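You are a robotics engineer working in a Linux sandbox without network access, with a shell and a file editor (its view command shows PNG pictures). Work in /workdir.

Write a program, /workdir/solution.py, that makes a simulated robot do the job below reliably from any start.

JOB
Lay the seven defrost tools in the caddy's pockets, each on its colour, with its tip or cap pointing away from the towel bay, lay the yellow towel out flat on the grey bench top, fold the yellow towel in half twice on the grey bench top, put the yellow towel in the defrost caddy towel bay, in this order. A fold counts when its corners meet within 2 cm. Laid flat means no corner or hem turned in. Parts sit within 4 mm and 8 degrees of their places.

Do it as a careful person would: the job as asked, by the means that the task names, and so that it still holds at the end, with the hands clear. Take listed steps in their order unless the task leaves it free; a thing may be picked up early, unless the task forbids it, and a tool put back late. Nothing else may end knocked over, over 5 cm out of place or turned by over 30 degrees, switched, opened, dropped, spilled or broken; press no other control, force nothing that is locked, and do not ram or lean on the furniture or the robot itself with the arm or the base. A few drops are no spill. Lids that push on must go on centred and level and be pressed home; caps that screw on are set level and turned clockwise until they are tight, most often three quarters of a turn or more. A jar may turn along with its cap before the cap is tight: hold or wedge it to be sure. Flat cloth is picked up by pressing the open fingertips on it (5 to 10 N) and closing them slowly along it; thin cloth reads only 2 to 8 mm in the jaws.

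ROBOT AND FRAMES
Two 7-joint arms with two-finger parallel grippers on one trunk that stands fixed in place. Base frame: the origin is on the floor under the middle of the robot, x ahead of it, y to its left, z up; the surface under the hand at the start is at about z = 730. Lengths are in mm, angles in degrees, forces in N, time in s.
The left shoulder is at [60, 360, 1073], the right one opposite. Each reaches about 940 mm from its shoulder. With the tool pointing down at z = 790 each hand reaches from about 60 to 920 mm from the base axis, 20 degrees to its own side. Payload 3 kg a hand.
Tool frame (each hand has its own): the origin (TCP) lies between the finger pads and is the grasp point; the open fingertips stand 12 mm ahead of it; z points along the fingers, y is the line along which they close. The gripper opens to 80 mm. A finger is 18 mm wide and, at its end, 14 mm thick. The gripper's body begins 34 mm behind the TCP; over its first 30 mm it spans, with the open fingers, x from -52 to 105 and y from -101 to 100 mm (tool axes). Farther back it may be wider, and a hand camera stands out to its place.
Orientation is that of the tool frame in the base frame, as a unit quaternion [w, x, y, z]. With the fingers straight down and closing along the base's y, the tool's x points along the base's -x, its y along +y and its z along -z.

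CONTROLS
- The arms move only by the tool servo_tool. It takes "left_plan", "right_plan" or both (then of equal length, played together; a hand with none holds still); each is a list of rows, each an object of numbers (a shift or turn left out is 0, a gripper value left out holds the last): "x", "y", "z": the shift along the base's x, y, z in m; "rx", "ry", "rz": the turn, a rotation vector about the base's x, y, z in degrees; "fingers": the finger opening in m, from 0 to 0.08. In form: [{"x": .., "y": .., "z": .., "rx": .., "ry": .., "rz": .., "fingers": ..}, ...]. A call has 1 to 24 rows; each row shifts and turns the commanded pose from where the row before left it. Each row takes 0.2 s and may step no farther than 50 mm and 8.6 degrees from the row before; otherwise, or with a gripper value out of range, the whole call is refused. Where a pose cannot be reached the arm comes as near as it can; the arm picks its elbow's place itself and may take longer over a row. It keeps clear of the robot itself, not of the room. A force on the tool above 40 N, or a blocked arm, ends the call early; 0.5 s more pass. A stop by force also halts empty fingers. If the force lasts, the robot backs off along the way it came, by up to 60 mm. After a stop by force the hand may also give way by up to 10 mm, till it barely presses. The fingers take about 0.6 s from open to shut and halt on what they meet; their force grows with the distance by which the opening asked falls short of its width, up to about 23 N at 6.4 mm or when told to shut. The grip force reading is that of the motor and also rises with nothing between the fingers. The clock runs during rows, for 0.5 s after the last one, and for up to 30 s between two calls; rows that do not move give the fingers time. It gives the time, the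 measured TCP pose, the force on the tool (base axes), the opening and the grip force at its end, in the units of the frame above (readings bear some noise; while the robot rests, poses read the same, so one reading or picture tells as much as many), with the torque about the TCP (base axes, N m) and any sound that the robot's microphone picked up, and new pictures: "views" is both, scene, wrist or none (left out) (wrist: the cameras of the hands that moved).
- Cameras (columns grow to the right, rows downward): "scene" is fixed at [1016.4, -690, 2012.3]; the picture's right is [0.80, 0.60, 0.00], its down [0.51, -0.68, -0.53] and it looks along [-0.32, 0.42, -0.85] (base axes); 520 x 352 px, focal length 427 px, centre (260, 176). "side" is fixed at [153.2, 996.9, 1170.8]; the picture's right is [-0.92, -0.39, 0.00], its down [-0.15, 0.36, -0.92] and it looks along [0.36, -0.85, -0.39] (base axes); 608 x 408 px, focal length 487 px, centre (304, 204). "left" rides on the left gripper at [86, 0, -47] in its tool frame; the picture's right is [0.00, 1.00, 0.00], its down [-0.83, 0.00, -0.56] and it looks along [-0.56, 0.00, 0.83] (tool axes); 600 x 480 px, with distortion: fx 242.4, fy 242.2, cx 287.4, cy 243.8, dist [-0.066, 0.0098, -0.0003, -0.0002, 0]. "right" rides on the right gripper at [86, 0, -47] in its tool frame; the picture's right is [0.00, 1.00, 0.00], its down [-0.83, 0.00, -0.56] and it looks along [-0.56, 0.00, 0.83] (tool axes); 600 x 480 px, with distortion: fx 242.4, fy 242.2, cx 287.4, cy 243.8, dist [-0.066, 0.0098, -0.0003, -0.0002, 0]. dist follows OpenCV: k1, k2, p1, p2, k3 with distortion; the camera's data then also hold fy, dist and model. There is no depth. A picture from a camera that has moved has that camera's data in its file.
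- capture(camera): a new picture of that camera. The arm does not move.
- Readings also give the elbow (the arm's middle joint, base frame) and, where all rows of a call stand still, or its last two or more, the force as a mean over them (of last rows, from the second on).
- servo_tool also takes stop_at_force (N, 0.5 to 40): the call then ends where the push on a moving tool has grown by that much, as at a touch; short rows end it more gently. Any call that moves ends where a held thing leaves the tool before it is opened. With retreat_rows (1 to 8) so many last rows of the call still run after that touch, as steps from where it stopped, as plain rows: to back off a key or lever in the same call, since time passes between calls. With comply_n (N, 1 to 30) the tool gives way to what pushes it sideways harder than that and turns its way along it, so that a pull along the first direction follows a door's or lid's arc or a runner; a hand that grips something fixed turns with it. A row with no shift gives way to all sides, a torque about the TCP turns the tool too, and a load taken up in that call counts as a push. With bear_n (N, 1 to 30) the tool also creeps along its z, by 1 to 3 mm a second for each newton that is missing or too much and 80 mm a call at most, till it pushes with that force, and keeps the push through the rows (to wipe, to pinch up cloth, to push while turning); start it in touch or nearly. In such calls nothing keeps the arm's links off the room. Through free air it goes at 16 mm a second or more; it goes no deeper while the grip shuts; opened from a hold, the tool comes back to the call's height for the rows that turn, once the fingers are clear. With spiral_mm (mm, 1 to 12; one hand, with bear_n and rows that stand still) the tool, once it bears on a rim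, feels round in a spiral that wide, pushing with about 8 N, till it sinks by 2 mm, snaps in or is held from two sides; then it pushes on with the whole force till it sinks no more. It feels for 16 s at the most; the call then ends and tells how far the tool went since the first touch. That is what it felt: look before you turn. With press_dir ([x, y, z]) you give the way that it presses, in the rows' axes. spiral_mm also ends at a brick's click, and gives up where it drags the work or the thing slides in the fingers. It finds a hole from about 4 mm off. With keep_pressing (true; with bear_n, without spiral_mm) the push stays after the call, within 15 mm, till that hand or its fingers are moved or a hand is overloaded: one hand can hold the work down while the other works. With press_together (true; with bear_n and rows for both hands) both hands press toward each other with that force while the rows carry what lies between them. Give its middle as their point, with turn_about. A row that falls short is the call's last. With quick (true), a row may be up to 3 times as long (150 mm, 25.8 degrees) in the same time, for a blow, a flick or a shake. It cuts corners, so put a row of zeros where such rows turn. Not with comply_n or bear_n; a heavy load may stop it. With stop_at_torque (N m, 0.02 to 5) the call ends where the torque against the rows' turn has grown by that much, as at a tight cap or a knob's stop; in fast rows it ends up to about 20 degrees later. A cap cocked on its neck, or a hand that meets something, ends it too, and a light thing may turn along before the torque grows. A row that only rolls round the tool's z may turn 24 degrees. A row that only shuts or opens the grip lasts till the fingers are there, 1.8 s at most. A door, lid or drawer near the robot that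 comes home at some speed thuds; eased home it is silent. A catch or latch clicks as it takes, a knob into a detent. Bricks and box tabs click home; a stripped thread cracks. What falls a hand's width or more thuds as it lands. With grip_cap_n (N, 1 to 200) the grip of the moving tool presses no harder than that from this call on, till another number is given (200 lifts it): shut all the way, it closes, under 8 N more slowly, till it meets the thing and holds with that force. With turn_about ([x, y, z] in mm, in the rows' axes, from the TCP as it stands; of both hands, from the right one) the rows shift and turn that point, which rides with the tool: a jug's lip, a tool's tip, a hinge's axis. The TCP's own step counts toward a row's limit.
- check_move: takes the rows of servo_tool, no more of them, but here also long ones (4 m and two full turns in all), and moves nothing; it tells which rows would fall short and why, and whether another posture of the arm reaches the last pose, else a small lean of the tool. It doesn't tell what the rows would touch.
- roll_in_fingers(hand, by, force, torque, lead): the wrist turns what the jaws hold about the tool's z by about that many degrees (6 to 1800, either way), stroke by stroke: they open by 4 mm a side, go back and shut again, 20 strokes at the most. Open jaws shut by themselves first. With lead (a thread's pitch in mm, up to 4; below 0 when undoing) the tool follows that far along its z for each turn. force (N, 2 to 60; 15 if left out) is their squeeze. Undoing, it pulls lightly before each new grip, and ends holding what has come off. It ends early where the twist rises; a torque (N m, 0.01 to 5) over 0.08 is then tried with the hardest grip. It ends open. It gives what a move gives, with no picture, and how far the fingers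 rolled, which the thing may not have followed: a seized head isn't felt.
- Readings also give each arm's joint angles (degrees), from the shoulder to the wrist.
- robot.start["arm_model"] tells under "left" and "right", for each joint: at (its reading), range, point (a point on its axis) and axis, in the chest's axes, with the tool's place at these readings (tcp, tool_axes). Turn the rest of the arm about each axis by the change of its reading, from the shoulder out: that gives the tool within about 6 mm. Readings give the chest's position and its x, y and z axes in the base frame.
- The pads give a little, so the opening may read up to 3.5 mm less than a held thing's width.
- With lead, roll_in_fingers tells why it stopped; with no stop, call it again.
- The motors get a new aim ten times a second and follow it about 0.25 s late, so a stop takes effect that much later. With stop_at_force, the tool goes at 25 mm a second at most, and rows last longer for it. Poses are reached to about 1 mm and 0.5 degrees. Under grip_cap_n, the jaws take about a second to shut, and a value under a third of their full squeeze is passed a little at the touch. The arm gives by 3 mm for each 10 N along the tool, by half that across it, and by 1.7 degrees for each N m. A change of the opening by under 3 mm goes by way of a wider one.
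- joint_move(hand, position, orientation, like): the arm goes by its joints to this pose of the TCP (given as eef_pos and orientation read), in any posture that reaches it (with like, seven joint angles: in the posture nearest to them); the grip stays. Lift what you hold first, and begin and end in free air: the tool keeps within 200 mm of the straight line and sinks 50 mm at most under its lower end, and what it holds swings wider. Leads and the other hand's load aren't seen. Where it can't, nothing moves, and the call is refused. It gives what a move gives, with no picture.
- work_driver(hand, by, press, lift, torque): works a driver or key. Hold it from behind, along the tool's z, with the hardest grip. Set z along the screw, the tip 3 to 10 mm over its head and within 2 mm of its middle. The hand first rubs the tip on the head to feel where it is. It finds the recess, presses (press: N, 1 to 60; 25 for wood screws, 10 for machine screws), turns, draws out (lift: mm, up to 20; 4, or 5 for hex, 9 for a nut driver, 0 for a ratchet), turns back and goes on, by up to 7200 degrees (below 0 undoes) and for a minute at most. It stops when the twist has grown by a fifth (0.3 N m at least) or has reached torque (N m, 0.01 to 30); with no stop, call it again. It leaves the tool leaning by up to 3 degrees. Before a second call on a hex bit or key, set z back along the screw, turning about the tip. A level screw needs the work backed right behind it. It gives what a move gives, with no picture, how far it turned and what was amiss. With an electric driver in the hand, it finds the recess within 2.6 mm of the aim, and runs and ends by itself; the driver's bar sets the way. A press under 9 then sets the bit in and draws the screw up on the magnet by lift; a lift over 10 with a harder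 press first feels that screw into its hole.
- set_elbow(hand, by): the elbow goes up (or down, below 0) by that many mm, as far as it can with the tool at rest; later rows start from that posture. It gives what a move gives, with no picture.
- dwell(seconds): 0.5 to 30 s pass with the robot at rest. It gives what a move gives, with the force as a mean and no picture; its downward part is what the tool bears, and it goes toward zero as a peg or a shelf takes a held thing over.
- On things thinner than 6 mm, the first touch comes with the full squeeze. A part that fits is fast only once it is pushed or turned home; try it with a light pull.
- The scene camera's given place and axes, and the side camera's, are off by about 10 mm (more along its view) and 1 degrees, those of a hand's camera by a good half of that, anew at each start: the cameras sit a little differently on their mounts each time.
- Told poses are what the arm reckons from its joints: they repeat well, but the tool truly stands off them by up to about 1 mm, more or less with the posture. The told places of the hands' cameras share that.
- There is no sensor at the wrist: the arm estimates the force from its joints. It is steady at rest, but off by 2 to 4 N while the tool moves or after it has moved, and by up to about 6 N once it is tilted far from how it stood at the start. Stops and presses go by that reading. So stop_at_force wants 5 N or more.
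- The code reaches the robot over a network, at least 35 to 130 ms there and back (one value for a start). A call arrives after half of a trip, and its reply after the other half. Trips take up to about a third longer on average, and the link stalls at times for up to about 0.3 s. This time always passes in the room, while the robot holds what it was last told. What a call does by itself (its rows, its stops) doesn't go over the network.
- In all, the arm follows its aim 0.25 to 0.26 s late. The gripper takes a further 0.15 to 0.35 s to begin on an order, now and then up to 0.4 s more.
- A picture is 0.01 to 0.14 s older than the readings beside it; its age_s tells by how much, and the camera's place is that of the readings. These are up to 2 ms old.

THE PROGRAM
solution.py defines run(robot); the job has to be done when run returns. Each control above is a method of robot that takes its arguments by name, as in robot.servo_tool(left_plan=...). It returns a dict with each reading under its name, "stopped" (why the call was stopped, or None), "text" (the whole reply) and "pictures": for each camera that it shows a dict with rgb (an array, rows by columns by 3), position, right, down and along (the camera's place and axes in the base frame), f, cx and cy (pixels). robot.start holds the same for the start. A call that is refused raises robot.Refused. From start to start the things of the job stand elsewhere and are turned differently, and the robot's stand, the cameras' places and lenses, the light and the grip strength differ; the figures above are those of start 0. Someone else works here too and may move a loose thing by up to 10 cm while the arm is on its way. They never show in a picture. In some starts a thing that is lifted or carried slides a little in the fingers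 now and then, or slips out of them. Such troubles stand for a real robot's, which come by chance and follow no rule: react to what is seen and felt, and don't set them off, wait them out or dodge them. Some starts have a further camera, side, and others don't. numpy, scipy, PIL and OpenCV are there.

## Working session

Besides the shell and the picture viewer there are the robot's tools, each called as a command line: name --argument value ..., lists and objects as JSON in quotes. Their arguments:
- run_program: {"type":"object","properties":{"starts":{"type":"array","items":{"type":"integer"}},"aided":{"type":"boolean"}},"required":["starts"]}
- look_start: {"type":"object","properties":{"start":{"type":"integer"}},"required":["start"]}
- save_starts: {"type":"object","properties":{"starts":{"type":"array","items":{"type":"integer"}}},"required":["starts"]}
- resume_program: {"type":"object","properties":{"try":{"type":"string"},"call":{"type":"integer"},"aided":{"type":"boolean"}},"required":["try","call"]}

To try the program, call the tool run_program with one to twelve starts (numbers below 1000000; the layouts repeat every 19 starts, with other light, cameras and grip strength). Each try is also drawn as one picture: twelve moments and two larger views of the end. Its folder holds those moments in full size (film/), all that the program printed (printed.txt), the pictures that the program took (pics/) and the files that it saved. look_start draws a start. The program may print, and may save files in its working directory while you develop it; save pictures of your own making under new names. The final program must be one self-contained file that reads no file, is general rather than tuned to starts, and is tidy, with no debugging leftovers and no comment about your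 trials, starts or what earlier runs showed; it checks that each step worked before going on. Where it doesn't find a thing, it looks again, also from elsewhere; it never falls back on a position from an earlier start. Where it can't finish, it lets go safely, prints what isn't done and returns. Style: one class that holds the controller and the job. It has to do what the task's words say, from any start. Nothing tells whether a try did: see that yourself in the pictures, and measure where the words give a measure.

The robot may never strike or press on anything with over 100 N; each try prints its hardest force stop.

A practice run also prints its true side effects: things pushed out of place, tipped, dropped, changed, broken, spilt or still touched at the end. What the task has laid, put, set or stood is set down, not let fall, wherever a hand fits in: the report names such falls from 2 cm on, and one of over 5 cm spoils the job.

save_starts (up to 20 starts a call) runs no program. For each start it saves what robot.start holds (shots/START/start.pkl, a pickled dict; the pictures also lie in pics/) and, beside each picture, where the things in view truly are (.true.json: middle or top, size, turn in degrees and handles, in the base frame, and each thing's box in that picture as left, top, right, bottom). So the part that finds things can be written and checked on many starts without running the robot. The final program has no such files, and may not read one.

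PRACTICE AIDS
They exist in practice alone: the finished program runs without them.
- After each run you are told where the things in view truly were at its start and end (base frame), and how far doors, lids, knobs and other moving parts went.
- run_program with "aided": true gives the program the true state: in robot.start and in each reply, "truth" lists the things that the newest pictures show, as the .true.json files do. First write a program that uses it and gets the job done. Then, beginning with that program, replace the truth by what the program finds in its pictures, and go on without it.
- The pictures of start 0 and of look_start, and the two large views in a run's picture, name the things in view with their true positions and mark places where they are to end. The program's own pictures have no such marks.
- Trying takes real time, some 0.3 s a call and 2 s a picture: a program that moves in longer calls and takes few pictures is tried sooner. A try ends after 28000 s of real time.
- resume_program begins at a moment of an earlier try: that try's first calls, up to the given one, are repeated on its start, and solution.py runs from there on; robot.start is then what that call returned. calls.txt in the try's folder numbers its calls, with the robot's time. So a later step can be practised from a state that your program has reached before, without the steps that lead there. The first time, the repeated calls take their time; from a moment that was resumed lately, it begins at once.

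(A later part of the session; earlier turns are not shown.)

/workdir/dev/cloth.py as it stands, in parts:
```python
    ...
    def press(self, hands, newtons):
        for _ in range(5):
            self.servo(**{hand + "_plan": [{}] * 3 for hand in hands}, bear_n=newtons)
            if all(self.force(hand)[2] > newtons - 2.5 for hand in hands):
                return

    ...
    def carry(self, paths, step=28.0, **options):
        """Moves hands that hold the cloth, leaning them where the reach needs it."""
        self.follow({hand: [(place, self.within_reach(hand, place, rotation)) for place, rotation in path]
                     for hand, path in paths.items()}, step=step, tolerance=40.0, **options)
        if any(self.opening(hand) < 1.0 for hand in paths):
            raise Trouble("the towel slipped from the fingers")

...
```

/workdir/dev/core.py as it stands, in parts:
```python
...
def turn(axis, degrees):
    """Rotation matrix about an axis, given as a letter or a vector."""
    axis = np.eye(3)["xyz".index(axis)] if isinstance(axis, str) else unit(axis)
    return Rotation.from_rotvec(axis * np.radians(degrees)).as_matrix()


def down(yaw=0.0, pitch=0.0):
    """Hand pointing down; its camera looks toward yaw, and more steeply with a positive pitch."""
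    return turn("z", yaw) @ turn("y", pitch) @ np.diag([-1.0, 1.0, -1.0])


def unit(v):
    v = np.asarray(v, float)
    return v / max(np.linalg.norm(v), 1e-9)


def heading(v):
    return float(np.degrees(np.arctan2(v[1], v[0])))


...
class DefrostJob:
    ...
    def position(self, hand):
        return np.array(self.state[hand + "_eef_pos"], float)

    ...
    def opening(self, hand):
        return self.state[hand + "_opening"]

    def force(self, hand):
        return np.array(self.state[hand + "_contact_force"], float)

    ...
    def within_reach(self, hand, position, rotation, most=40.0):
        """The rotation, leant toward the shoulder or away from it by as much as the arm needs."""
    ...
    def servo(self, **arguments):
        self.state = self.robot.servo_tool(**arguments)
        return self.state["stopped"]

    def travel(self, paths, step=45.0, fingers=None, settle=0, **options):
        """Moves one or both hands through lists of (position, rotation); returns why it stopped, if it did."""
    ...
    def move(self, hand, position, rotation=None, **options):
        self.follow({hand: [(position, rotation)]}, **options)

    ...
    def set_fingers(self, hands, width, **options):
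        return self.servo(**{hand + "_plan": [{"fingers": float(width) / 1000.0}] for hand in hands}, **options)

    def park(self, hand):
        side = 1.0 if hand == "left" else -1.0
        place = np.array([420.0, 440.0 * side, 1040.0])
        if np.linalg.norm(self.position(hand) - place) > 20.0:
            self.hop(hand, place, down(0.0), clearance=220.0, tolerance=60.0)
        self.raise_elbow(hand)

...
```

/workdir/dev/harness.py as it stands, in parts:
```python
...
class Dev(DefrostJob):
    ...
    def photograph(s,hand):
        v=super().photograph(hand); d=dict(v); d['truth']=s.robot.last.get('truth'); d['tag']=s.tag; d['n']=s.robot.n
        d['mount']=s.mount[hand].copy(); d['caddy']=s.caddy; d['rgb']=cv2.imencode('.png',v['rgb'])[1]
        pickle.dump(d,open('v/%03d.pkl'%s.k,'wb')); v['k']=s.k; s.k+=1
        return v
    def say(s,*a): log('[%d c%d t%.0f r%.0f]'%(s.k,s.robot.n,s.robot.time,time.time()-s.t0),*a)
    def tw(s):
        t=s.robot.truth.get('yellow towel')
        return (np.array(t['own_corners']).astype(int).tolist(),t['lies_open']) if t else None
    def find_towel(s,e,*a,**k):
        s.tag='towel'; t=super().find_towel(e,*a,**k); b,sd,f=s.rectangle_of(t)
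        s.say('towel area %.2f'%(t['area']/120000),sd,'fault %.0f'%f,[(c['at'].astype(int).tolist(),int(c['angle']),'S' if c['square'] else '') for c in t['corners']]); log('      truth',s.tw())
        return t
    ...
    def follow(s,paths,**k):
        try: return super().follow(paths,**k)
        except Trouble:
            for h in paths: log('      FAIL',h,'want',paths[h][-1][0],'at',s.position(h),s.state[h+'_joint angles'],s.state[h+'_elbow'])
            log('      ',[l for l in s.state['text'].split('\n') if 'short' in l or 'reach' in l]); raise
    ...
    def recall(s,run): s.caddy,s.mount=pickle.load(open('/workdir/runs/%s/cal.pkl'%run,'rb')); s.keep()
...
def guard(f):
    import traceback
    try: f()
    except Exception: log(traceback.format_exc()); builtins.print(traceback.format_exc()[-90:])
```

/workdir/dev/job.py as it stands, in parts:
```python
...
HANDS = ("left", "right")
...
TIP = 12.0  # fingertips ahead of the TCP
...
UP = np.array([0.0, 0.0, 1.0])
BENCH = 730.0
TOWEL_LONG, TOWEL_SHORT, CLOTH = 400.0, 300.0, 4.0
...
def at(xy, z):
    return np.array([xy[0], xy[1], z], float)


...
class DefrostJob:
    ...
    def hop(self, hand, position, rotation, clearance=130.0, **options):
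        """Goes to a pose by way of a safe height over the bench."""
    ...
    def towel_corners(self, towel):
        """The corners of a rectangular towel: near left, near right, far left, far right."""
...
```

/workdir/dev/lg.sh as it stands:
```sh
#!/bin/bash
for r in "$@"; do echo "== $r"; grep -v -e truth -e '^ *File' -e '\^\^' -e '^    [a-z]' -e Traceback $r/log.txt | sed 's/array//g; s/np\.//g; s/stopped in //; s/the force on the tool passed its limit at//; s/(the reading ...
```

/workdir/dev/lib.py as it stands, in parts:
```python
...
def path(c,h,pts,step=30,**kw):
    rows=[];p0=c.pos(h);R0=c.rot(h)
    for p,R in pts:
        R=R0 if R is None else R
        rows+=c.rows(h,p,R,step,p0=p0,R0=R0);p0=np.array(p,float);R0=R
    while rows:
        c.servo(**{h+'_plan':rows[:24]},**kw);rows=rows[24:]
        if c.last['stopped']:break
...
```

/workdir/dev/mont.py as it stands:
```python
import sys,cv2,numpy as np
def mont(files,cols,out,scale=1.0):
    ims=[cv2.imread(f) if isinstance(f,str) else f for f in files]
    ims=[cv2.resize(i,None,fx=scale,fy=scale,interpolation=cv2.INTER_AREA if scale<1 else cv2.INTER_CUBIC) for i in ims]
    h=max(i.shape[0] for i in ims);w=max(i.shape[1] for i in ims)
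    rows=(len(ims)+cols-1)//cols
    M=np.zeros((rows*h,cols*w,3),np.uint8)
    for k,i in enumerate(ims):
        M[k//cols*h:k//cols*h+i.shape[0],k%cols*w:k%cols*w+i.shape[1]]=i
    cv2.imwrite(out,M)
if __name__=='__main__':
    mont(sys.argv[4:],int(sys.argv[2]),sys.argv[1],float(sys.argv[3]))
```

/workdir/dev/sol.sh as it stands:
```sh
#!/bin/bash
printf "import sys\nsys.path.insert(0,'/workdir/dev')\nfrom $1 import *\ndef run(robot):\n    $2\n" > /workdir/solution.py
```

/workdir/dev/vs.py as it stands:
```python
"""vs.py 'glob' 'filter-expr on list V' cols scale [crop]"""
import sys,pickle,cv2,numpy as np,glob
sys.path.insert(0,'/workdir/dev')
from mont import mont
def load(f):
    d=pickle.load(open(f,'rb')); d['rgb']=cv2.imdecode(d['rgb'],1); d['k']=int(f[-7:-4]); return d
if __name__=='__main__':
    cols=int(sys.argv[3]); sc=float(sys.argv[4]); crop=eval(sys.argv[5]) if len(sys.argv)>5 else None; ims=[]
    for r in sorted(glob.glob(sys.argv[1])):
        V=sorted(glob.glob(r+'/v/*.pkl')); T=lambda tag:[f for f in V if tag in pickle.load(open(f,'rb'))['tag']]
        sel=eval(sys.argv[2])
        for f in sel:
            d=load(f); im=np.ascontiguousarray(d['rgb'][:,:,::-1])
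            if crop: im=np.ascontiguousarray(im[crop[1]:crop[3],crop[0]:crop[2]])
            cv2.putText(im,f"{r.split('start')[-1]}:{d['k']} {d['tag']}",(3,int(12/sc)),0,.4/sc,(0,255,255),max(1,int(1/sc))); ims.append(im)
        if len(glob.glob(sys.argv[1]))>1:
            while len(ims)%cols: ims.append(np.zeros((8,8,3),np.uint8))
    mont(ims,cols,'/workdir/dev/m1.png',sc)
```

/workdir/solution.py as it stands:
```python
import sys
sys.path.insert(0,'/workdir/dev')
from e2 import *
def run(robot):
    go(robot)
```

View /workdir/dev/m1.png

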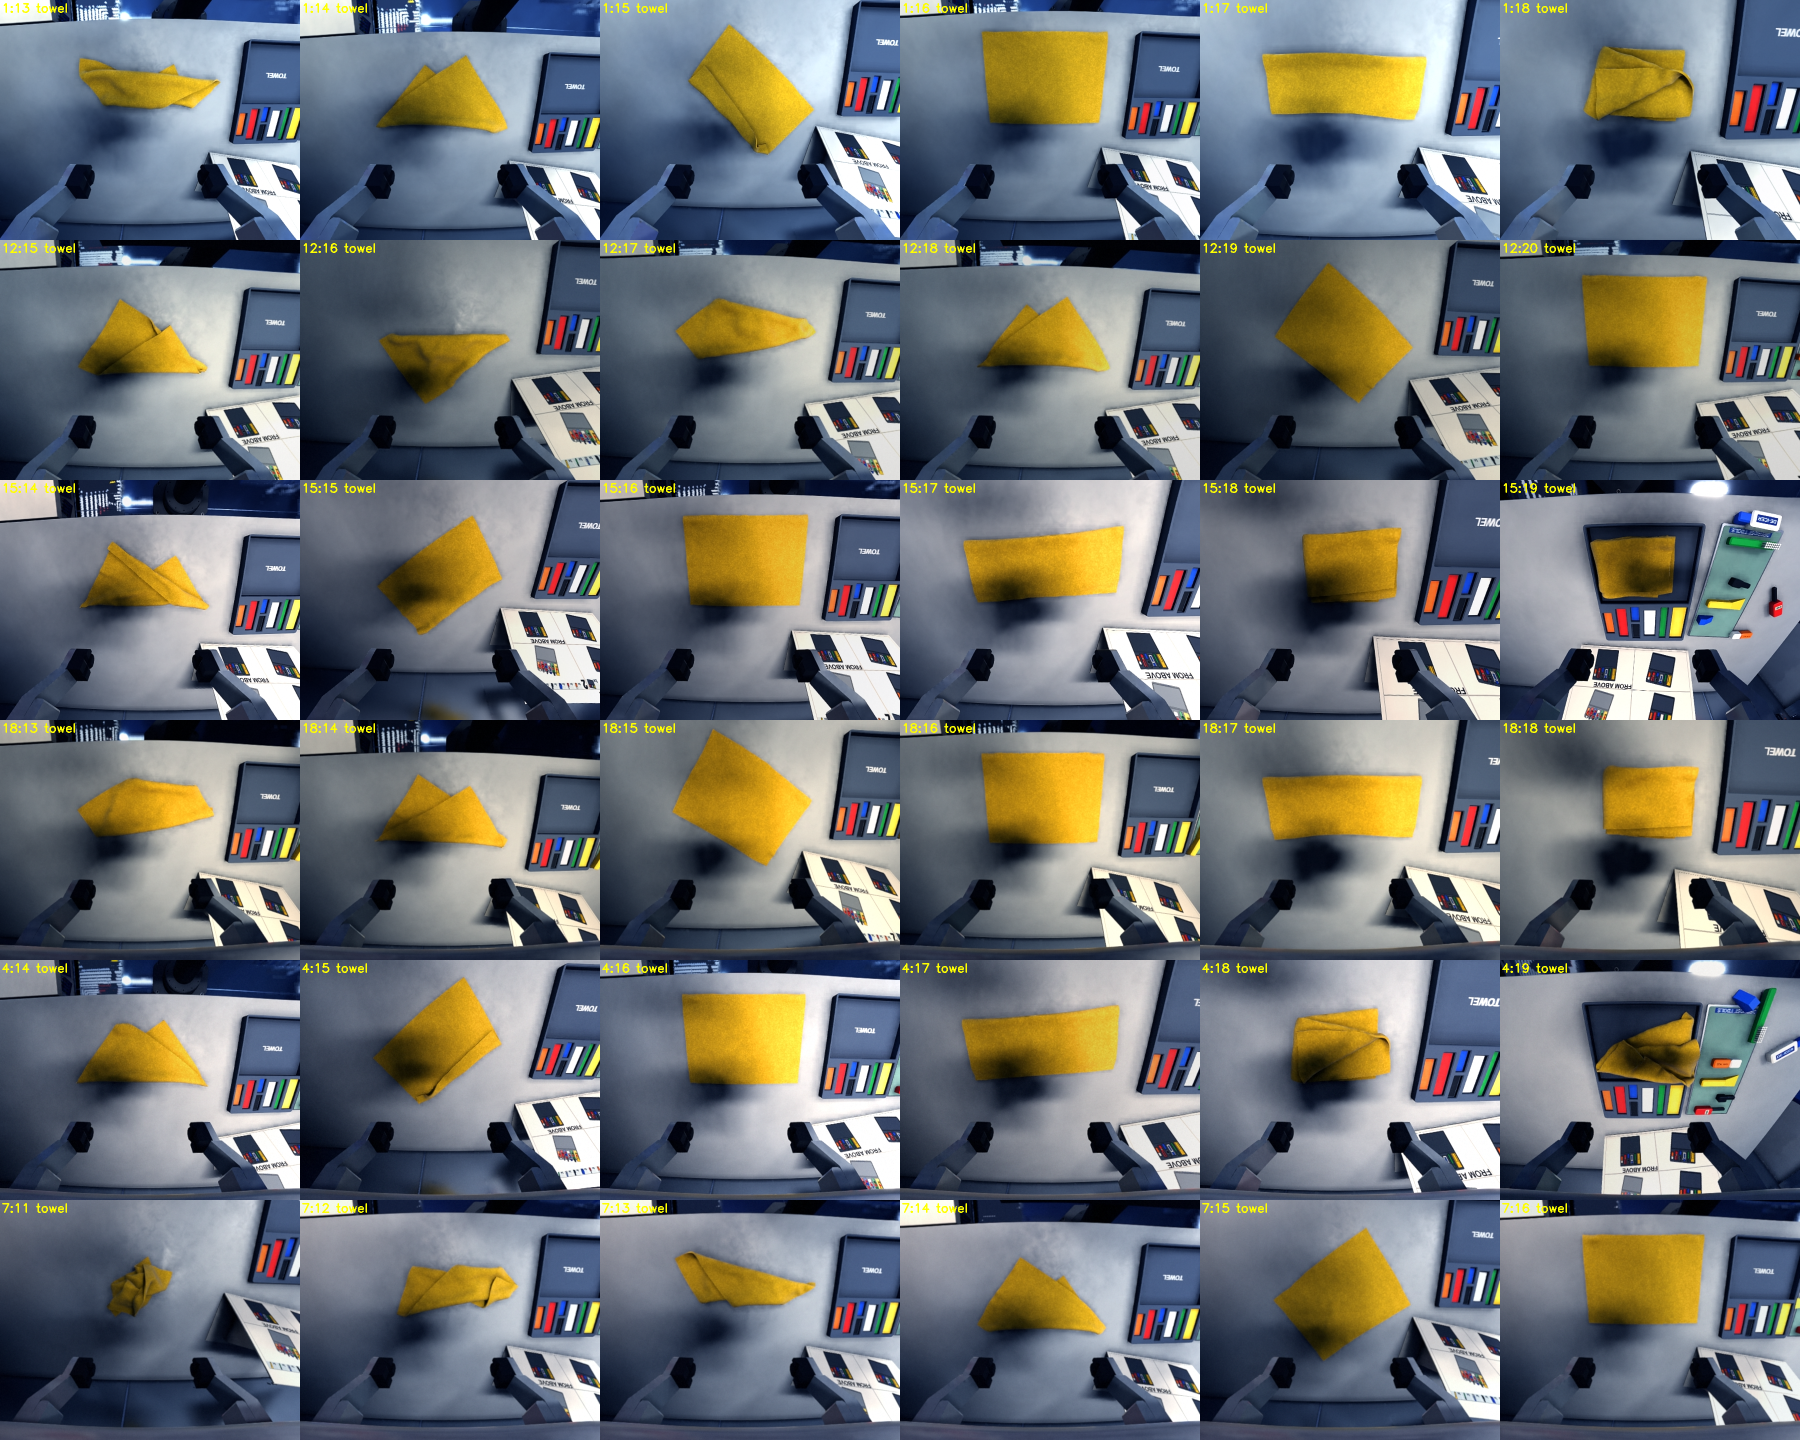

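```bash
cd /workdir; for s in 1 4 15 18; do echo == $s; sed -n '/FLAT/,$p' runs/017_start$s/log.txt | grep -e truth -e pinch -e FOLD | sed 's/array//g; s/  */ /g' | cut -c1-200; grep -B1 FLAT runs/017_start$s/log.txt | head -1; done; grep -h -B1 -A2 'held thing' runs/017_start{1,4,12,18}/log.txt | grep -e STOP -e pinch | sed 's/array//g' | cut -c1-230; python3 dev/vs.py 'runs/017_start[14]*' "T('towel')[-3:] if '12' not in r else []" 3 1 "(100,20,500,330)"
```

```text
== 1
[17 c112 t237 r850] FOLD {'left': ([371.2, -86.1]), 'right': ([ 368.8, -425.2])} {'left': ([636.1, -89.7]), 'right': ([ 631.5, -424.5])}
[17 c119 t250 r892] pinch [] [('left', ([369.8, -86.3, 756.2]), -90, 4.3, 43.0), ('right', ([ 369.3, -425.3, 757.9]), 90, 2.8, 42.8)]
 truth ([[649, -454, 739], [667, -66, 733], [640, -59, 733], [638, -454, 733]], 0.51)
[18 c125 t0 r949] FOLD {'right': ([ 572.1, -444.8])} {'right': ([583.9, -77.7])}
[18 c131 t275 r978] pinch [] [('right', ([ 571.7, -443.9, 758.7]), -2, 4.3, 27.0)]
 truth ([[655, -51, 733], [667, -85, 734], [640, -79, 733], [550, -263, 759]], 0.28)
[19 c137 t0 r1037] FOLDED
[19 c144 t296 r1076] pinch [] [('right', ([ 571.1, -287.4, 767.4]), -2, 1.3, 43.0)]
 t=j.fold_lengthwise(t); t=j.fold_across(t); j.say('FOLDED'); j.put_in_bay(t); j.find_towel(j.in_caddy((-72,0)),330.,4)
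      truth ([[359, -452, 736], [359, -60, 733], [653, -61, 733], [652, -454, 733]], 1.0)
== 4
[17 c105 t234 r852] FOLD {'left': ([475.9, -83.2]), 'right': ([ 477. , -425.9])} {'left': ([739. , -80.7]), 'right': ([ 739.4, -423.2])}
[17 c112 t251 r915] pinch [] [('left', ([476.7, -82.5, 756.2]), -90, 4.5, 27.2), ('right', ([ 476.8, -425.6, 755.5]), 90, 4.8, 26.8)]
 truth ([[742, -445, 733], [710, -52, 733], [739, -53, 733], [773, -445, 735]], 0.53)
[18 c118 t0 r981] FOLD {'right': ([ 691.6, -435.9])} {'right': ([660.9, -74.7])}
[18 c124 t279 r1039] pinch [] [('right', ([ 692.2, -435.9, 757.4]), 5, 4.8, 26.5)]
 truth ([[635, -250, 763], [718, -69, 733], [748, -71, 733], [731, -34, 733]], 0.3)
[19 c130 t0 r1095] FOLDED
[19 c136 t299 r1136] pinch [] [('right', ([ 676.9, -274.3, 767.6]), 5, 3.9, 27.1)]
 truth ([[540, 126, 772], [645, 281, 737], [552, 202, 737], [679, 311, 753]], 0.29)
      truth ([[754, -449, 737], [755, -54, 734], [461, -58, 734], [462, -451, 733]], 0.99)
== 15
[17 c97 t220 r800] FOLD {'left': ([472.6, -83.8]), 'right': ([ 475.7, -427.8])} {'left': ([738.9, -84.5]), 'right': ([ 737.7, -425.1])}
[17 c104 t237 r862] pinch [] [('left', ([473. , -83.4, 754.6]), -89, 4.3, 45.2), ('right', ([ 474.9, -427.5, 756.2]), 91, 4.3, 44.8)]
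 truth ([[771, -446, 735], [743, -59, 738], [709, -55, 733], [743, -452, 733]], 0.53)
[18 c110 t0 r921] FOLD {'right': ([ 690.9, -437.3])} {'right': ([662.7, -77.9])}
[18 c117 t262 r960] pinch [] [('right', ([ 690.3, -437.8, 757.1]), 4, 8.1, 29.1)]
 truth ([[737, -30, 733], [751, -72, 733], [716, -67, 733], [714, -42, 746]], 0.3)
[19 c123 t0 r1021] FOLDED
[19 c129 t283 r1065] pinch [] [('right', ([ 673.4, -225.1, 765.8]), 4, 10.3, 43.6)]
 truth ([[630, 248, 737], [646, 208, 738], [602, 242, 737], [618, 235, 753]], 0.26)
      truth ([[461, -452, 733], [459, -59, 733], [755, -57, 733], [753, -456, 735]], 0.99)
== 18
[17 c106 t246 r904] FOLD {'left': ([373.2, -33.9]), 'right': ([ 376. , -377.5])} {'left': ([639. , -30.3]), 'right': ([ 641.3, -374.8])}
[17 c114 t265 r973] pinch [] [('left', ([373.2, -33.8, 756.1]), -90, 4.5, 37.6), ('right', ([ 375.6, -376.9, 756.3]), 90, 4.2, 37.7)]
 truth ([[672, -395, 734], [667, -8, 737], [638, -6, 733], [641, -402, 733]], 0.52)
[18 c120 t0 r1026] FOLD {'right': ([ 593.9, -387.1])} {'right': ([587.8, -18.8])}
[18 c126 t289 r1060] pinch [] [('right', ([ 593.6, -386.9, 758.4]), 1, 8.5, 23.5)]
 truth ([[663, 22, 733], [671, -21, 733], [641, -19, 733], [636, 14, 747]], 0.29)
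[19 c132 t0 r1122] FOLDED
[19 c139 t310 r1160] pinch [] [('right', ([ 583.2, -173.5, 765.6]), -1, 12.5, 34.3)]
 t=j.fold_lengthwise(t); t=j.fold_across(t); j.say('FOLDED'); j.put_in_bay(t); j.find_towel(j.in_caddy((-72,0)),330.,4)
      truth ([[361, -399, 733], [361, -11, 733], [651, -7, 742], [656, -402, 733]], 0.99)
   STOP 85 stopped in row 3 (right hand): the held thing left the tool; the commanded pose is now the measured one
[15 c85 t178 r636]   pinch ['right'] [('right', ([ 395.9, -231.6,  754.3]), 89, 0.0, 33.1)]
[15 c91 t186 r662]   pinch [] [('right', ([ 400.8, -231.6,  756.5]), 89, 3.6, 43.2)]
   STOP 64 stopped in row 3 (right hand): the held thing left the tool; the commanded pose is now the measured one
[14 c64 t132 r454]   pinch ['right'] [('left', ([609.1, -60.1, 755.2]), -82, 4.2, 27.0), ('right', ([ 586.4, -493.3,  753.5]), 97, 0.0, 21.1)]
[14 c70 t140 r501]   pinch [] [('right', ([ 585.6, -488.6,  755.8]), 97, 4.2, 26.8)]
   STOP 62 stopped in row 3 (right hand): the held thing left the tool; the commanded pose is now the measured one
[14 c62 t128 r437]   pinch ['right'] [('left', ([ 484.3, -116.3,  756.8]), -104, 8.0, 18.4), ('right', ([ 550.6, -513.6,  755.6]), 112, 0.0, 17.6)]
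[14 c68 t140 r509]   pinch [] [('right', ([ 548.3, -509.6,  756.9]), 112, 4.0, 21.4)]
   STOP 83 stopped in row 3 (right hand): the held thing left the tool; the commanded pose is now the measured one
[15 c83 t180 r668]   pinch ['right'] [('left', ([ 575.3, -138.3,  755.1]), -80, 7.8, 9.3), ('right', ([ 577.2, -552.4,  756.5]), 111, 0.2, 0.1)]
[15 c90 t190 r724]   pinch [] [('right', ([ 574.9, -549.3,  755.3]), 111, 4.6, 21.6)]
   STOP 104 stopped in row 3 (right hand): the held thing left the tool; the commanded pose is now the measured one
[16 c104 t222 r854]   pinch ['right'] [('right', ([ 375.4, -419.8,  757.2]), 89, 0.0, 17.1)]
[16 c111 t232 r889]   pinch [] [('right', ([ 379.4, -418.8,  757.1]), 89, 3.8, 22.3)]
   STOP 122 stopped in row 3 (right hand): the held thing left the tool; the commanded pose is now the measured one
[17 c122 t259 r988]   pinch ['right'] [('right', ([ 625.1, -549.6,  755.9]), 73, 0.0, 0.1)]
[17 c129 t268 r1028]   pinch [] [('right', ([ 626. , -545.7,  755. ]), 73, 4.2, 22.2)]
   STOP 64 stopped in row 3 (right hand): the held thing left the tool; the commanded pose is now the measured one
[14 c64 t137 r469]   pinch ['right'] [('left', ([522.5,  -9.9, 752.1]), -110, 6.8, 23.9), ('right', ([ 524.5, -436.7,  754. ]), 78, 0.0, 29.4)]
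[14 c71 t152 r551]   pinch [] [('right', ([ 525.1, -432.6,  755.3]), 78, 5.2, 7.3)]
```

View /workdir/dev/m1.png

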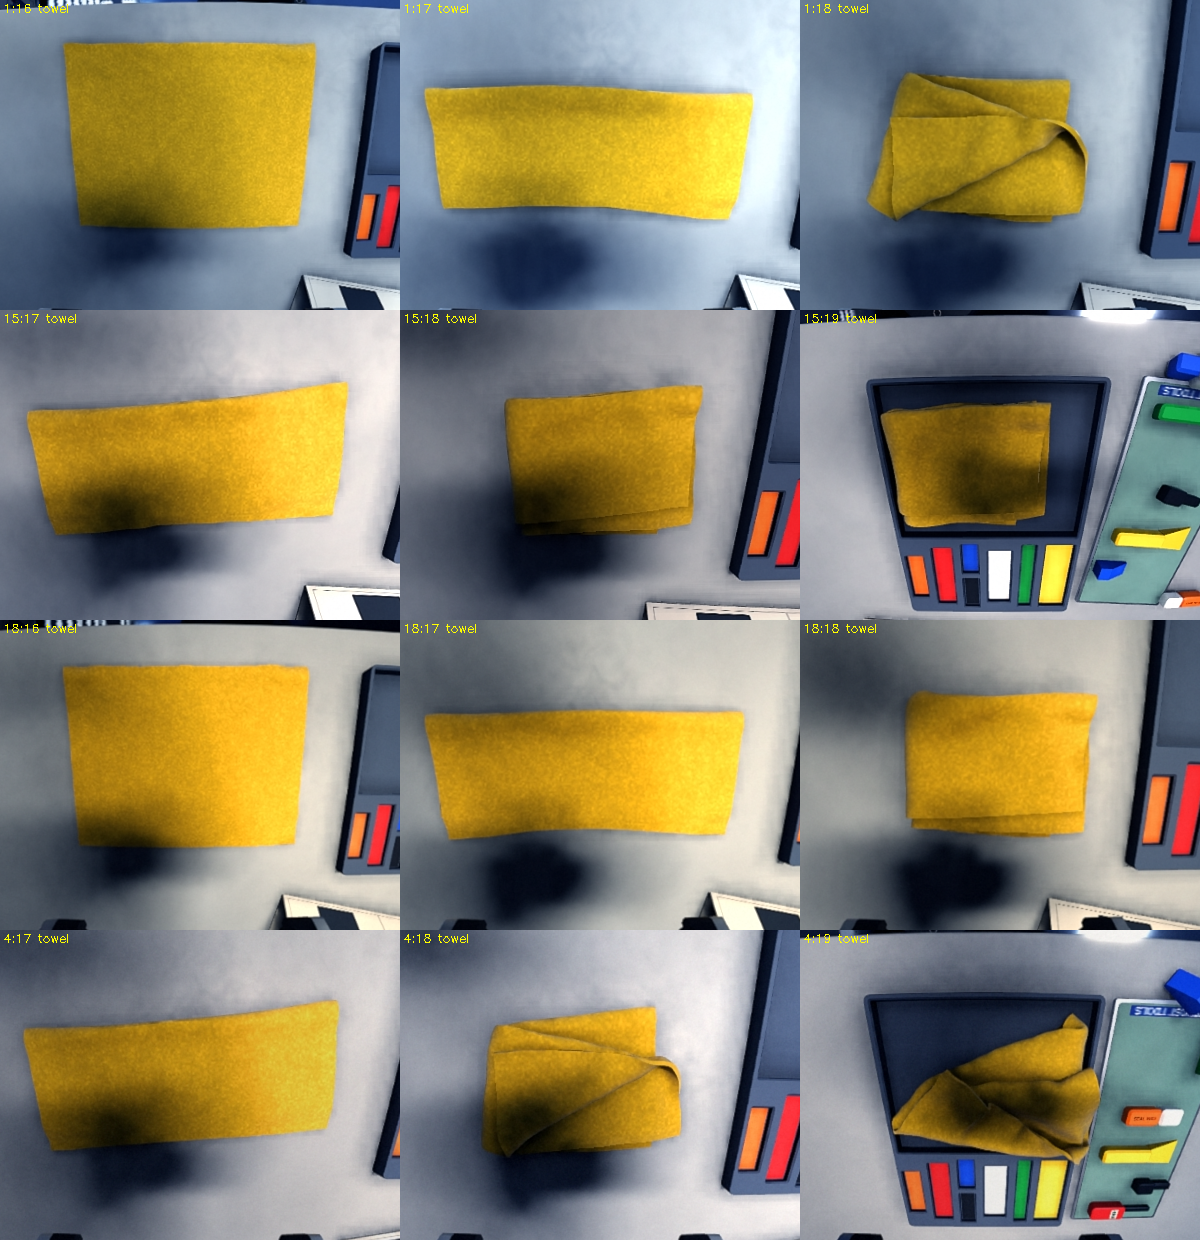

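```bash
cd /workdir; sed -n '104,108p' runs/017_start18/calls.txt | cut -c1-150; cat > dev/e3.py <<'E'
from harness import *
ARCH=[(.06,.13),(.2,.29),(.4,.38),(.6,.37),(.8,.26),(.94,.1),(1.,0.)]
class X(Dev):
    def snap(s,tag,*hands):
        s.tag=tag
        for h in hands: s.photograph(h)
        s.robot.capture(camera='scene'); c=np.array(s.tw()[0]); s.say(tag,c.tolist(),[(s.position(h).round().tolist(),s.opening(h)) for h in s.act])
    def grab(s,grips,w,layers,n,roll=0.,keep=0.):
        """grips: hand->(xy,yaw,inward); keep: 1 = inner finger stands still"""
        poses={}
        for h,(xy,yaw,inw) in grips.items():
            p=at(xy,BENCH+TIP+CLOTH*layers+3); R=turn(np.cross(at(inw,0),UP),roll)@down(yaw)
            poses[h]=(p,s.within_reach(h,p,R,most=16.)); s.hop(h,p+40*UP,poses[h][1],clearance=150.,fingers=w)
        s.follow({h:[(p+16*UP,None)] for h,(p,_) in poses.items()},step=25.)
        s.travel({h:[p] for h,p in poses.items()},step=5.,stop_at_force=8.)
        s.press(grips,n); s.say('  pressed',[(s.position(h),s.force(h)) for h in grips])
        plan={}
        for h,(xy,yaw,inw) in grips.items():
            d=keep*w/4000*inw; plan[h+'_plan']=[{'fingers':w/2000,'x':d[0],'y':d[1]},{'fingers':0.,'x':d[0],'y':d[1]}]
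        s.servo(**plan,bear_n=n)
        s.travel({h:[(s.position(h)+14*UP,None)] for h in grips},step=7.,fingers=0.,settle=1)
    def release(s,ways,w=50.):
        s.set_fingers(list(ways),18.)
        s.servo(**{h+'_plan':[{'fingers':w/1000,'x':v[0]*(w-18)/4000,'y':v[1]*(w-18)/4000,'z':.002},{'x':v[0]*(w-18)/4000,'y':v[1]*(w-18)/4000,'z':.002}] for h,v in ways.items()})
        s.travel({h:[(s.position(h)+30*UP,None),(s.position(h)+120*UP,None)] for h in ways},step=40.)
    def arch(s,starts,ends,yaws,low,arch,step=20.):
        s.carry({h:[(at(starts[h]+a*(ends[h]-starts[h]),low+u*np.linalg.norm(ends[h]-starts[h])),down(yaws[h])) for a,u in arch] for h in starts},step=step,settle=1)
    def f1(s,t,a=14.,w=44.,b=44.,sd=28.,pics=True):
        c=s.towel_corners(t); G={}; E={}; s.act=HANDS
        for i,h in enumerate(HANDS):
            near,far=c[i],c[2+i]; way=unit(far-near)
            G[h]=(near+a*way+sd*unit(c[1-i]-near),heading(c[1-i]-near),way); E[h]=far-b*way+sd*unit(c[3-i]-far)
        s.say('F1',c.round().tolist()); s.hop('right',at(G['right'][0],BENCH+150),down(G['right'][1]),tolerance=60.)
        s.grab(G,w,1,8.); s.snap('pinched',*HANDS[:2*pics])
        S={h:G[h][0] for h in G}; Y={h:G[h][1] for h in G}
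        s.arch(S,E,Y,755.,ARCH[:4]); s.snap('top',*HANDS[:2*pics])
        s.arch(S,E,Y,755.,ARCH[4:]); s.snap('low',*HANDS[:2*pics])
        s.release({h:G[h][2] for h in G}); s.snap('let',*HANDS[:2*pics]); s.park('left')
        return s.find_towel((c.mean(0)+c[2:].mean(0))/2,330.,2)
    def watch(s,xy):
        s.move('left',at(xy+(-170,150),BENCH+200),down(-45.,-35.),tolerance=80.)
    def f2(s,t,a=14.,w=50.,b=40.,n=11.,roll=2.,obs=('left',)):
        c=s.towel_corners(t); st,en=c[[1,3]].mean(0),c[[0,2]].mean(0); way=unit(en-st); yaw=heading(way)-90; s.act=['right']
        s.say('F2',c.round().tolist())
        s.grab({'right':(st+a*way,yaw,way)},w,2,n,roll); s.snap('pinched2','right')
        S={'right':st+a*way}; E={'right':en-b*way}; Y={'right':yaw}
        s.arch(S,E,Y,763.,ARCH[:4]); s.snap('top2','right')
        s.arch(S,E,Y,763.,ARCH[4:]); s.snap('low2','right')
        s.release({'right':way},60.); s.snap('let2','right')
        return s.find_towel((c.mean(0)+en)/2,300.,4)
def go(robot,run):
    j=X(robot); j.recall(run)
    def f():
        t=j.find_towel((520.,-230.)); t=j.f1(t); t=j.f2(t)
    guard(f)
E
dev/sol.sh e3 "go(robot,'017_start18')"
```

```text
104 242.6 s servo_tool
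105 242.7 s capture
106 246.3 s servo_tool
107 249.9 s servo_tool
108 251.2 s servo_tool
```

resume_program --try "017_start18" --call 104 --aided true

```text
start 18: the program ran to its end; ended at 310 s after 52 calls; force stops 0; side effects: none; picture: runs/018_start18/film.png
truly, at the start (base frame, mm): frost scraper middle [649.0, 404.0, 748.0], turned 73.0 degrees; seal brush middle [331.0, 458.0, 745.0], turned -2.0 degrees; de-icer spray middle [413.0, 455.0, 749.0], turned -141.0 degrees; drain bung middle [659.0, 499.0, 749.0], turned 27.0 degrees; door wedge middle [583.0, 582.0, 742.0], turned -105.0 degrees; probe thermometer middle [412.0, 618.0, 740.0], turned -76.0 degrees; seal wax stick middle [503.0, 465.0, 748.0], turned 0.0 degrees; yellow towel middle [718.0, -285.0, 758.0], its own corners [[677.0, -190.0, 736.0], [720.0, -312.0, 733.0], [732.0, -424.0, 733.0], [674.0, -233.0, 758.0]], 20% lying open; grey bench top top [725.0, -225.0, 730.0], turned -90.0 degrees; defrost caddy towel bay top [463.0, 220.0, 734.0], turned -90.0 degrees; defrost caddy middle [535.0, 220.0, 742.0], turned -90.0 degrees; tool board middle [535.0, 465.0, 734.0], turned -90.0 degrees; leaflet middle [895.0, 169.0, 863.0], turned -103.0 degrees
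truly, at the end (base frame, mm): frost scraper middle [649.0, 404.0, 748.0], turned 73.0 degrees; seal brush middle [331.0, 458.0, 745.0], turned -2.0 degrees; de-icer spray middle [413.0, 455.0, 749.0], turned -141.0 degrees; drain bung middle [659.0, 499.0, 749.0], turned 27.0 degrees; door wedge middle [583.0, 582.0, 742.0], turned -105.0 degrees; probe thermometer middle [412.0, 618.0, 740.0], turned -76.0 degrees; seal wax stick middle [503.0, 465.0, 748.0], turned 0.0 degrees; yellow towel middle [574.0, -132.0, 744.0], its own corners [[629.0, -8.0, 742.0], [642.0, -27.0, 740.0], [637.0, -25.0, 733.0], [549.0, -235.0, 762.0]], 29% lying open; grey bench top top [725.0, -225.0, 730.0], turned -90.0 degrees; defrost caddy towel bay top [463.0, 220.0, 734.0], turned -90.0 degrees; tool board middle [535.0, 465.0, 734.0], turned -90.0 degrees; defrost caddy middle [535.0, 220.0, 742.0], turned -90.0 degrees; leaflet middle [895.0, 169.0, 863.0], turned -103.0 degrees
```

```bash
cd /workdir; W=220 dev/lg.sh runs/018_*; python3 dev/vs.py 'runs/018_*' "V[1:]" 5 0.62
```

```text
== runs/018_start18
[1 c2 t0 r3] towel area 0.99 [402. 303.5] fault 9 [([362, -405], 82, 'S'), ([656, -401], 93, 'S'), ([654, -2], 93, 'S'), ([360, -5], 87, 'S')]
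[1 c2 t0 r3] F1 [[360.0, -6.0], [362.0, -405.0], [655.0, -3.0], [657.0, -402.0]]
[1 c9 t258 r27] pressed [(([374.6, -34.8, 745.6]), ([ 0.8, -1.9, 6.8])), (([ 376.5, -376.9, 745.4]), ([-0.5, 0.3, 7. ]))]
[3 c14 t0 r48] pinched [[374, -397, 744], [370, -14, 743], [633, -6, 742], [639, -402, 733]] [([374.0, -34.0, 755.0], 4.5), ([376.0, -377.0, 757.0], 4.2)]
[5 c18 t0 r66] top [[517, -395, 830], [512, -11, 831], [633, -6, 742], [639, -402, 733]] [([516.0, -31.0, 843.0], 4.5), ([518.0, -375.0, 842.0], 4.2)]
[7 c22 t0 r84] low [[610, -395, 743], [606, -11, 744], [635, -7, 743], [642, -401, 733]] [([610.0, -32.0, 756.0], 4.5), ([612.0, -374.0, 756.0], 4.2)]
[9 c28 t0 r113] let [[642, -394, 748], [637, -10, 752], [636, -7, 735], [641, -401, 733]] [([627.0, -31.0, 879.0], 49.8), ([629.0, -374.0, 880.0], 50.2)]
[10 c31 t0 r122] towel area 0.50 [411.2 152.5] fault 9 [([496, -413], 79, 'S'), ([649, -401], 81, 'S'), ([640, -2], 89, 'S'), ([490, 1], 82, 'S')]
[10 c31 t0 r122] F2 [[491.0, 2.0], [497.0, -413.0], [640.0, -2.0], [649.0, -402.0]]
[10 c35 t292 r133] pressed [(([ 573.7, -392.6, 746.8]), ([-1.6, -1.3, 10.8]))]
[11 c39 t0 r157] pinched2 [[628, -417, 762], [637, -32, 752], [636, -28, 736], [640, -422, 733]] [([573.0, -392.0, 757.0], 3.0)]
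[12 c42 t0 r178] top2 [[621, -208, 900], [637, -32, 752], [636, -28, 736], [532, -294, 733]] [([569.0, -181.0, 893.0], 3.0)]
[13 c45 t0 r196] low2 [[622, -13, 763], [640, -28, 748], [637, -25, 735], [549, -234, 762]] [([567.0, -40.0, 763.0], 3.0)]
[14 c50 t0 r212] let2 [[629, -8, 742], [642, -27, 740], [637, -25, 733], [549, -235, 762]] [([566.0, -19.0, 888.0], 60.2)]
[15 c52 t0 r215] towel area 0.27 [256.1 158.7] fault 53 [([501, -213], 107, ''), ([552, -246], 130, ''), ([648, -261], 83, ''), ([624, -7], 121, ''), ([494, -25], 85, 'S')]
```

View /workdir/dev/m1.png

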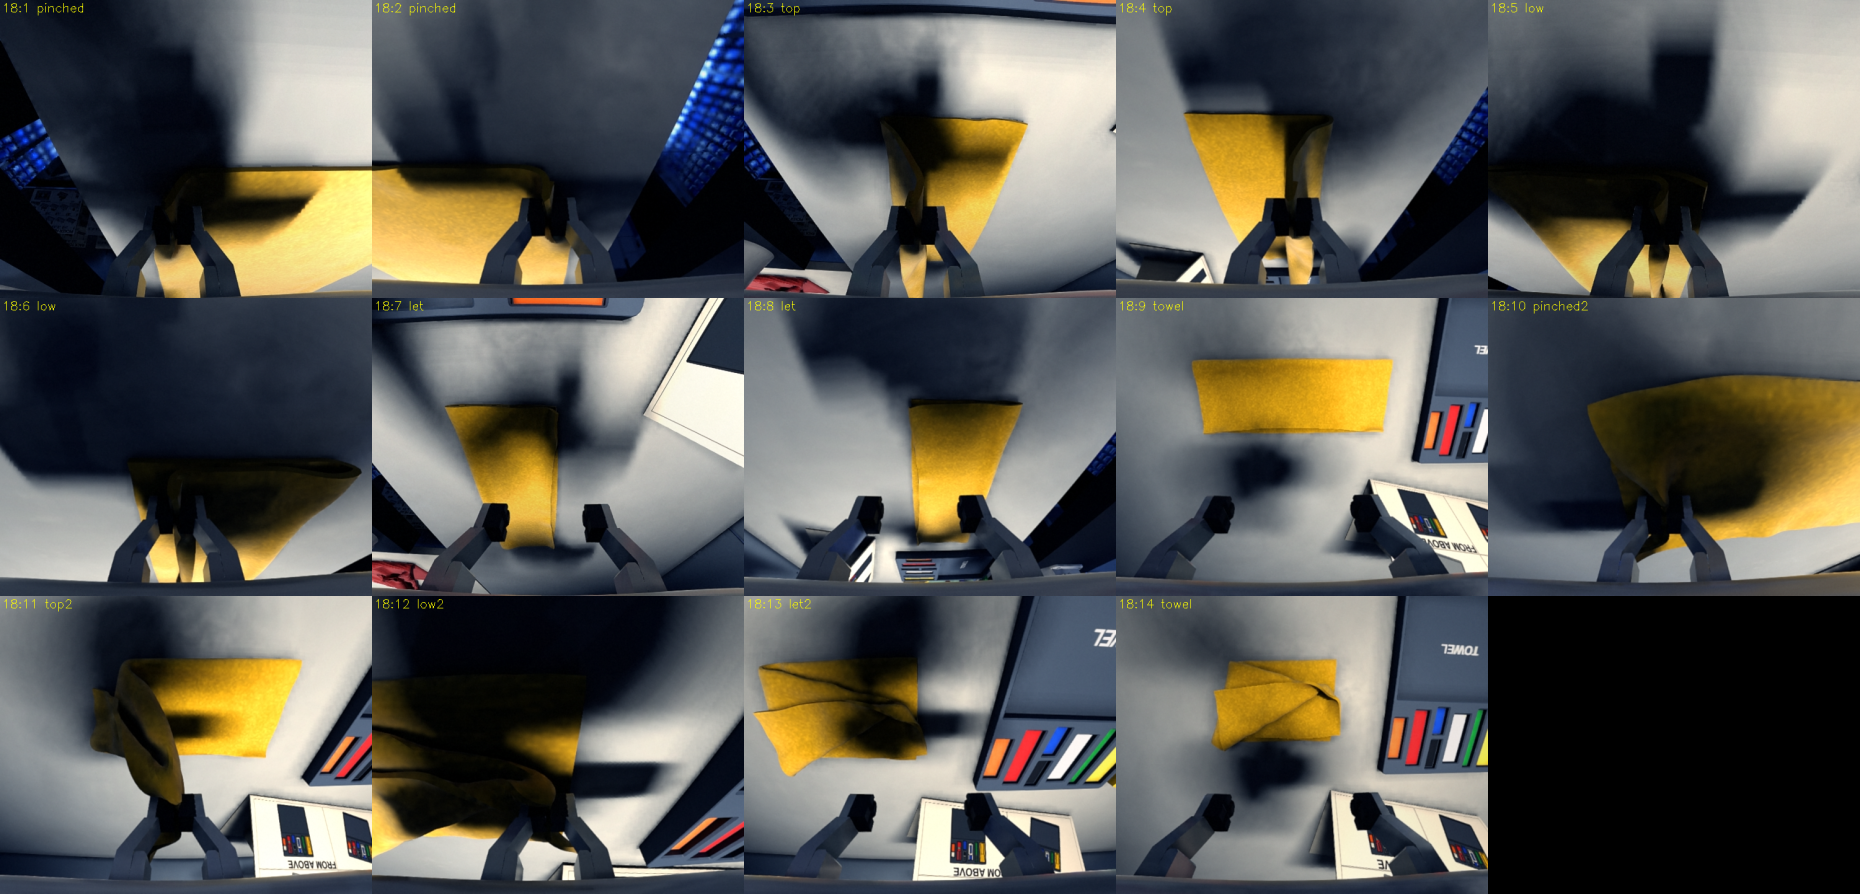

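```bash
cd /workdir; sed -n '132,138p' runs/018_start18/calls.txt; cat >> dev/e3.py <<'E'
def nextvar(V):
    f='/workdir/dev/counter'; k=int(open(f).read()) if os.path.exists(f) else 0
    open(f,'w').write(str(k+1)); return V[k%len(V)]
class Y(X):
    def grab(s,grips,w,layers,n,roll=0.,keep=0.,steps=2,unroll=0.):
        poses={}
        for h,(xy,yaw,inw) in grips.items():
            p=at(xy,BENCH+TIP+CLOTH*layers+3); R=turn(np.cross(at(inw,0),UP),roll)@down(yaw)
            p=p-at(R[:2,2]*TIP,0)
            poses[h]=(p,s.within_reach(h,p,R,most=16.)); s.hop(h,p+40*UP,poses[h][1],clearance=150.,fingers=w)
        s.follow({h:[(p+16*UP,None)] for h,(p,_) in poses.items()},step=25.)
        s.travel({h:[p] for h,p in poses.items()},step=5.,stop_at_force=8.)
        s.press(grips,n); s.say('  pressed',[(s.position(h),s.force(h),s.state[h+'_ft_torque']) for h in grips])
        plan={}
        for h,(xy,yaw,inw) in grips.items():
            d=keep*w/2000/steps*inw; r=-unroll/steps*np.cross(at(inw,0),UP)
            plan[h+'_plan']=[{'fingers':w/1000*(1-(k+1)/steps),'x':d[0],'y':d[1],'rx':r[0],'ry':r[1]} for k in range(steps)]+[{'fingers':0.}]
        s.servo(**plan,bear_n=n,press_dir=[0,0,-1]); s.say('  shut',[(s.position(h),s.force(h),s.opening(h)) for h in grips])
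        s.travel({h:[(s.position(h)+14*UP,None)] for h in grips},step=7.,fingers=0.,settle=1)
    def f2(s,t,a=14.,w=50.,b=40.,n=11.,low=763.,**k):
        c=s.towel_corners(t); st,en=c[[1,3]].mean(0),c[[0,2]].mean(0); way=unit(en-st); yaw=heading(way)-90; s.act=['right']
        s.grab({'right':(st+a*way,yaw,way)},w,2,n,**k); s.snap('pinched2','right')
        if s.opening('right')<6.5: return
        S={'right':st+a*way}; E={'right':en-b*way}; Y={'right':yaw}
        s.arch(S,E,Y,low,ARCH[:4]); s.snap('top2','right')
        s.arch(S,E,Y,low,ARCH[4:])
        s.release({'right':way},60.); s.snap('let2')
        return s.find_towel((c.mean(0)+en)/2,300.,4)
def go2(robot,run,V):
    j=Y(robot); j.recall(run); v=nextvar(V); log('VARIANT',v)
    guard(lambda:j.f2(j.find_towel((570.,-205.),330.,2),**v))
E
rm -f dev/counter; dev/sol.sh e3 "go2(robot,'017_start18',[dict(roll=7.,a=22.,w=56.),dict(roll=7.,a=22.,w=56.,keep=1.,steps=8,b=20.),dict(roll=12.,a=22.,w=56.)])"
```

```text
132 278.1 s capture
133 282.3 s servo_tool
134 285.9 s servo_tool
135 286.1 s capture
136 288.5 s servo_tool
137 289.3 s servo_tool
138 290.9 s servo_tool
```

resume_program --try "018_start18" --call 135 --aided true

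```text
start 18: the program ran to its end; ended at 311 s after 20 calls; force stops 0; side effects: none; picture: runs/019_start18/film.png
truly, at the start (base frame, mm): frost scraper middle [649.0, 404.0, 748.0], turned 73.0 degrees; seal brush middle [331.0, 458.0, 745.0], turned -2.0 degrees; de-icer spray middle [413.0, 455.0, 749.0], turned -141.0 degrees; drain bung middle [659.0, 499.0, 749.0], turned 27.0 degrees; door wedge middle [583.0, 582.0, 742.0], turned -105.0 degrees; probe thermometer middle [412.0, 618.0, 740.0], turned -76.0 degrees; seal wax stick middle [503.0, 465.0, 748.0], turned 0.0 degrees; yellow towel middle [718.0, -285.0, 758.0], its own corners [[677.0, -190.0, 736.0], [720.0, -312.0, 733.0], [732.0, -424.0, 733.0], [674.0, -233.0, 758.0]], 20% lying open; grey bench top top [725.0, -225.0, 730.0], turned -90.0 degrees; defrost caddy towel bay top [463.0, 220.0, 734.0], turned -90.0 degrees; defrost caddy middle [535.0, 220.0, 742.0], turned -90.0 degrees; tool board middle [535.0, 465.0, 734.0], turned -90.0 degrees; leaflet middle [895.0, 169.0, 863.0], turned -103.0 degrees
truly, at the end (base frame, mm): frost scraper middle [649.0, 404.0, 748.0], turned 73.0 degrees; seal brush middle [331.0, 458.0, 745.0], turned -2.0 degrees; de-icer spray middle [413.0, 455.0, 749.0], turned -141.0 degrees; drain bung middle [659.0, 499.0, 749.0], turned 27.0 degrees; door wedge middle [583.0, 582.0, 742.0], turned -105.0 degrees; probe thermometer middle [412.0, 618.0, 740.0], turned -76.0 degrees; seal wax stick middle [503.0, 465.0, 748.0], turned 0.0 degrees; yellow towel middle [568.0, -104.0, 742.0], its own corners [[633.0, 5.0, 734.0], [643.0, -27.0, 739.0], [637.0, -25.0, 733.0], [636.0, -3.0, 751.0]], 28% lying open; grey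 bench top top [725.0, -225.0, 730.0], turned -90.0 degrees; defrost caddy towel bay top [463.0, 220.0, 734.0], turned -90.0 degrees; tool board middle [535.0, 465.0, 734.0], turned -90.0 degrees; defrost caddy middle [535.0, 220.0, 742.0], turned -90.0 degrees; leaflet middle [895.0, 169.0, 863.0], turned -103.0 degrees
```

resume_program --try "018_start18" --call 135 --aided true

```text
start 18: the program ran to its end; ended at 312 s after 20 calls; force stops 0; side effects: none; picture: runs/020_start18/film.png
truly, at the start (base frame, mm): frost scraper middle [649.0, 404.0, 748.0], turned 73.0 degrees; seal brush middle [331.0, 458.0, 745.0], turned -2.0 degrees; de-icer spray middle [413.0, 455.0, 749.0], turned -141.0 degrees; drain bung middle [659.0, 499.0, 749.0], turned 27.0 degrees; door wedge middle [583.0, 582.0, 742.0], turned -105.0 degrees; probe thermometer middle [412.0, 618.0, 740.0], turned -76.0 degrees; seal wax stick middle [503.0, 465.0, 748.0], turned 0.0 degrees; yellow towel middle [718.0, -285.0, 758.0], its own corners [[677.0, -190.0, 736.0], [720.0, -312.0, 733.0], [732.0, -424.0, 733.0], [674.0, -233.0, 758.0]], 20% lying open; grey bench top top [725.0, -225.0, 730.0], turned -90.0 degrees; defrost caddy towel bay top [463.0, 220.0, 734.0], turned -90.0 degrees; defrost caddy middle [535.0, 220.0, 742.0], turned -90.0 degrees; tool board middle [535.0, 465.0, 734.0], turned -90.0 degrees; leaflet middle [895.0, 169.0, 863.0], turned -103.0 degrees
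truly, at the end (base frame, mm): frost scraper middle [649.0, 404.0, 748.0], turned 73.0 degrees; seal brush middle [331.0, 458.0, 745.0], turned -2.0 degrees; de-icer spray middle [413.0, 455.0, 749.0], turned -141.0 degrees; drain bung middle [659.0, 499.0, 749.0], turned 27.0 degrees; door wedge middle [583.0, 582.0, 742.0], turned -105.0 degrees; probe thermometer middle [412.0, 618.0, 740.0], turned -76.0 degrees; seal wax stick middle [503.0, 465.0, 748.0], turned 0.0 degrees; yellow towel middle [566.0, -84.0, 743.0], its own corners [[632.0, 30.0, 733.0], [643.0, -16.0, 742.0], [637.0, -14.0, 733.0], [632.0, 22.0, 744.0]], 27% lying open; grey bench top top [725.0, -225.0, 730.0], turned -90.0 degrees; defrost caddy towel bay top [463.0, 220.0, 734.0], turned -90.0 degrees; tool board middle [535.0, 465.0, 734.0], turned -90.0 degrees; defrost caddy middle [535.0, 220.0, 742.0], turned -90.0 degrees; leaflet middle [895.0, 169.0, 863.0], turned -103.0 degrees
```

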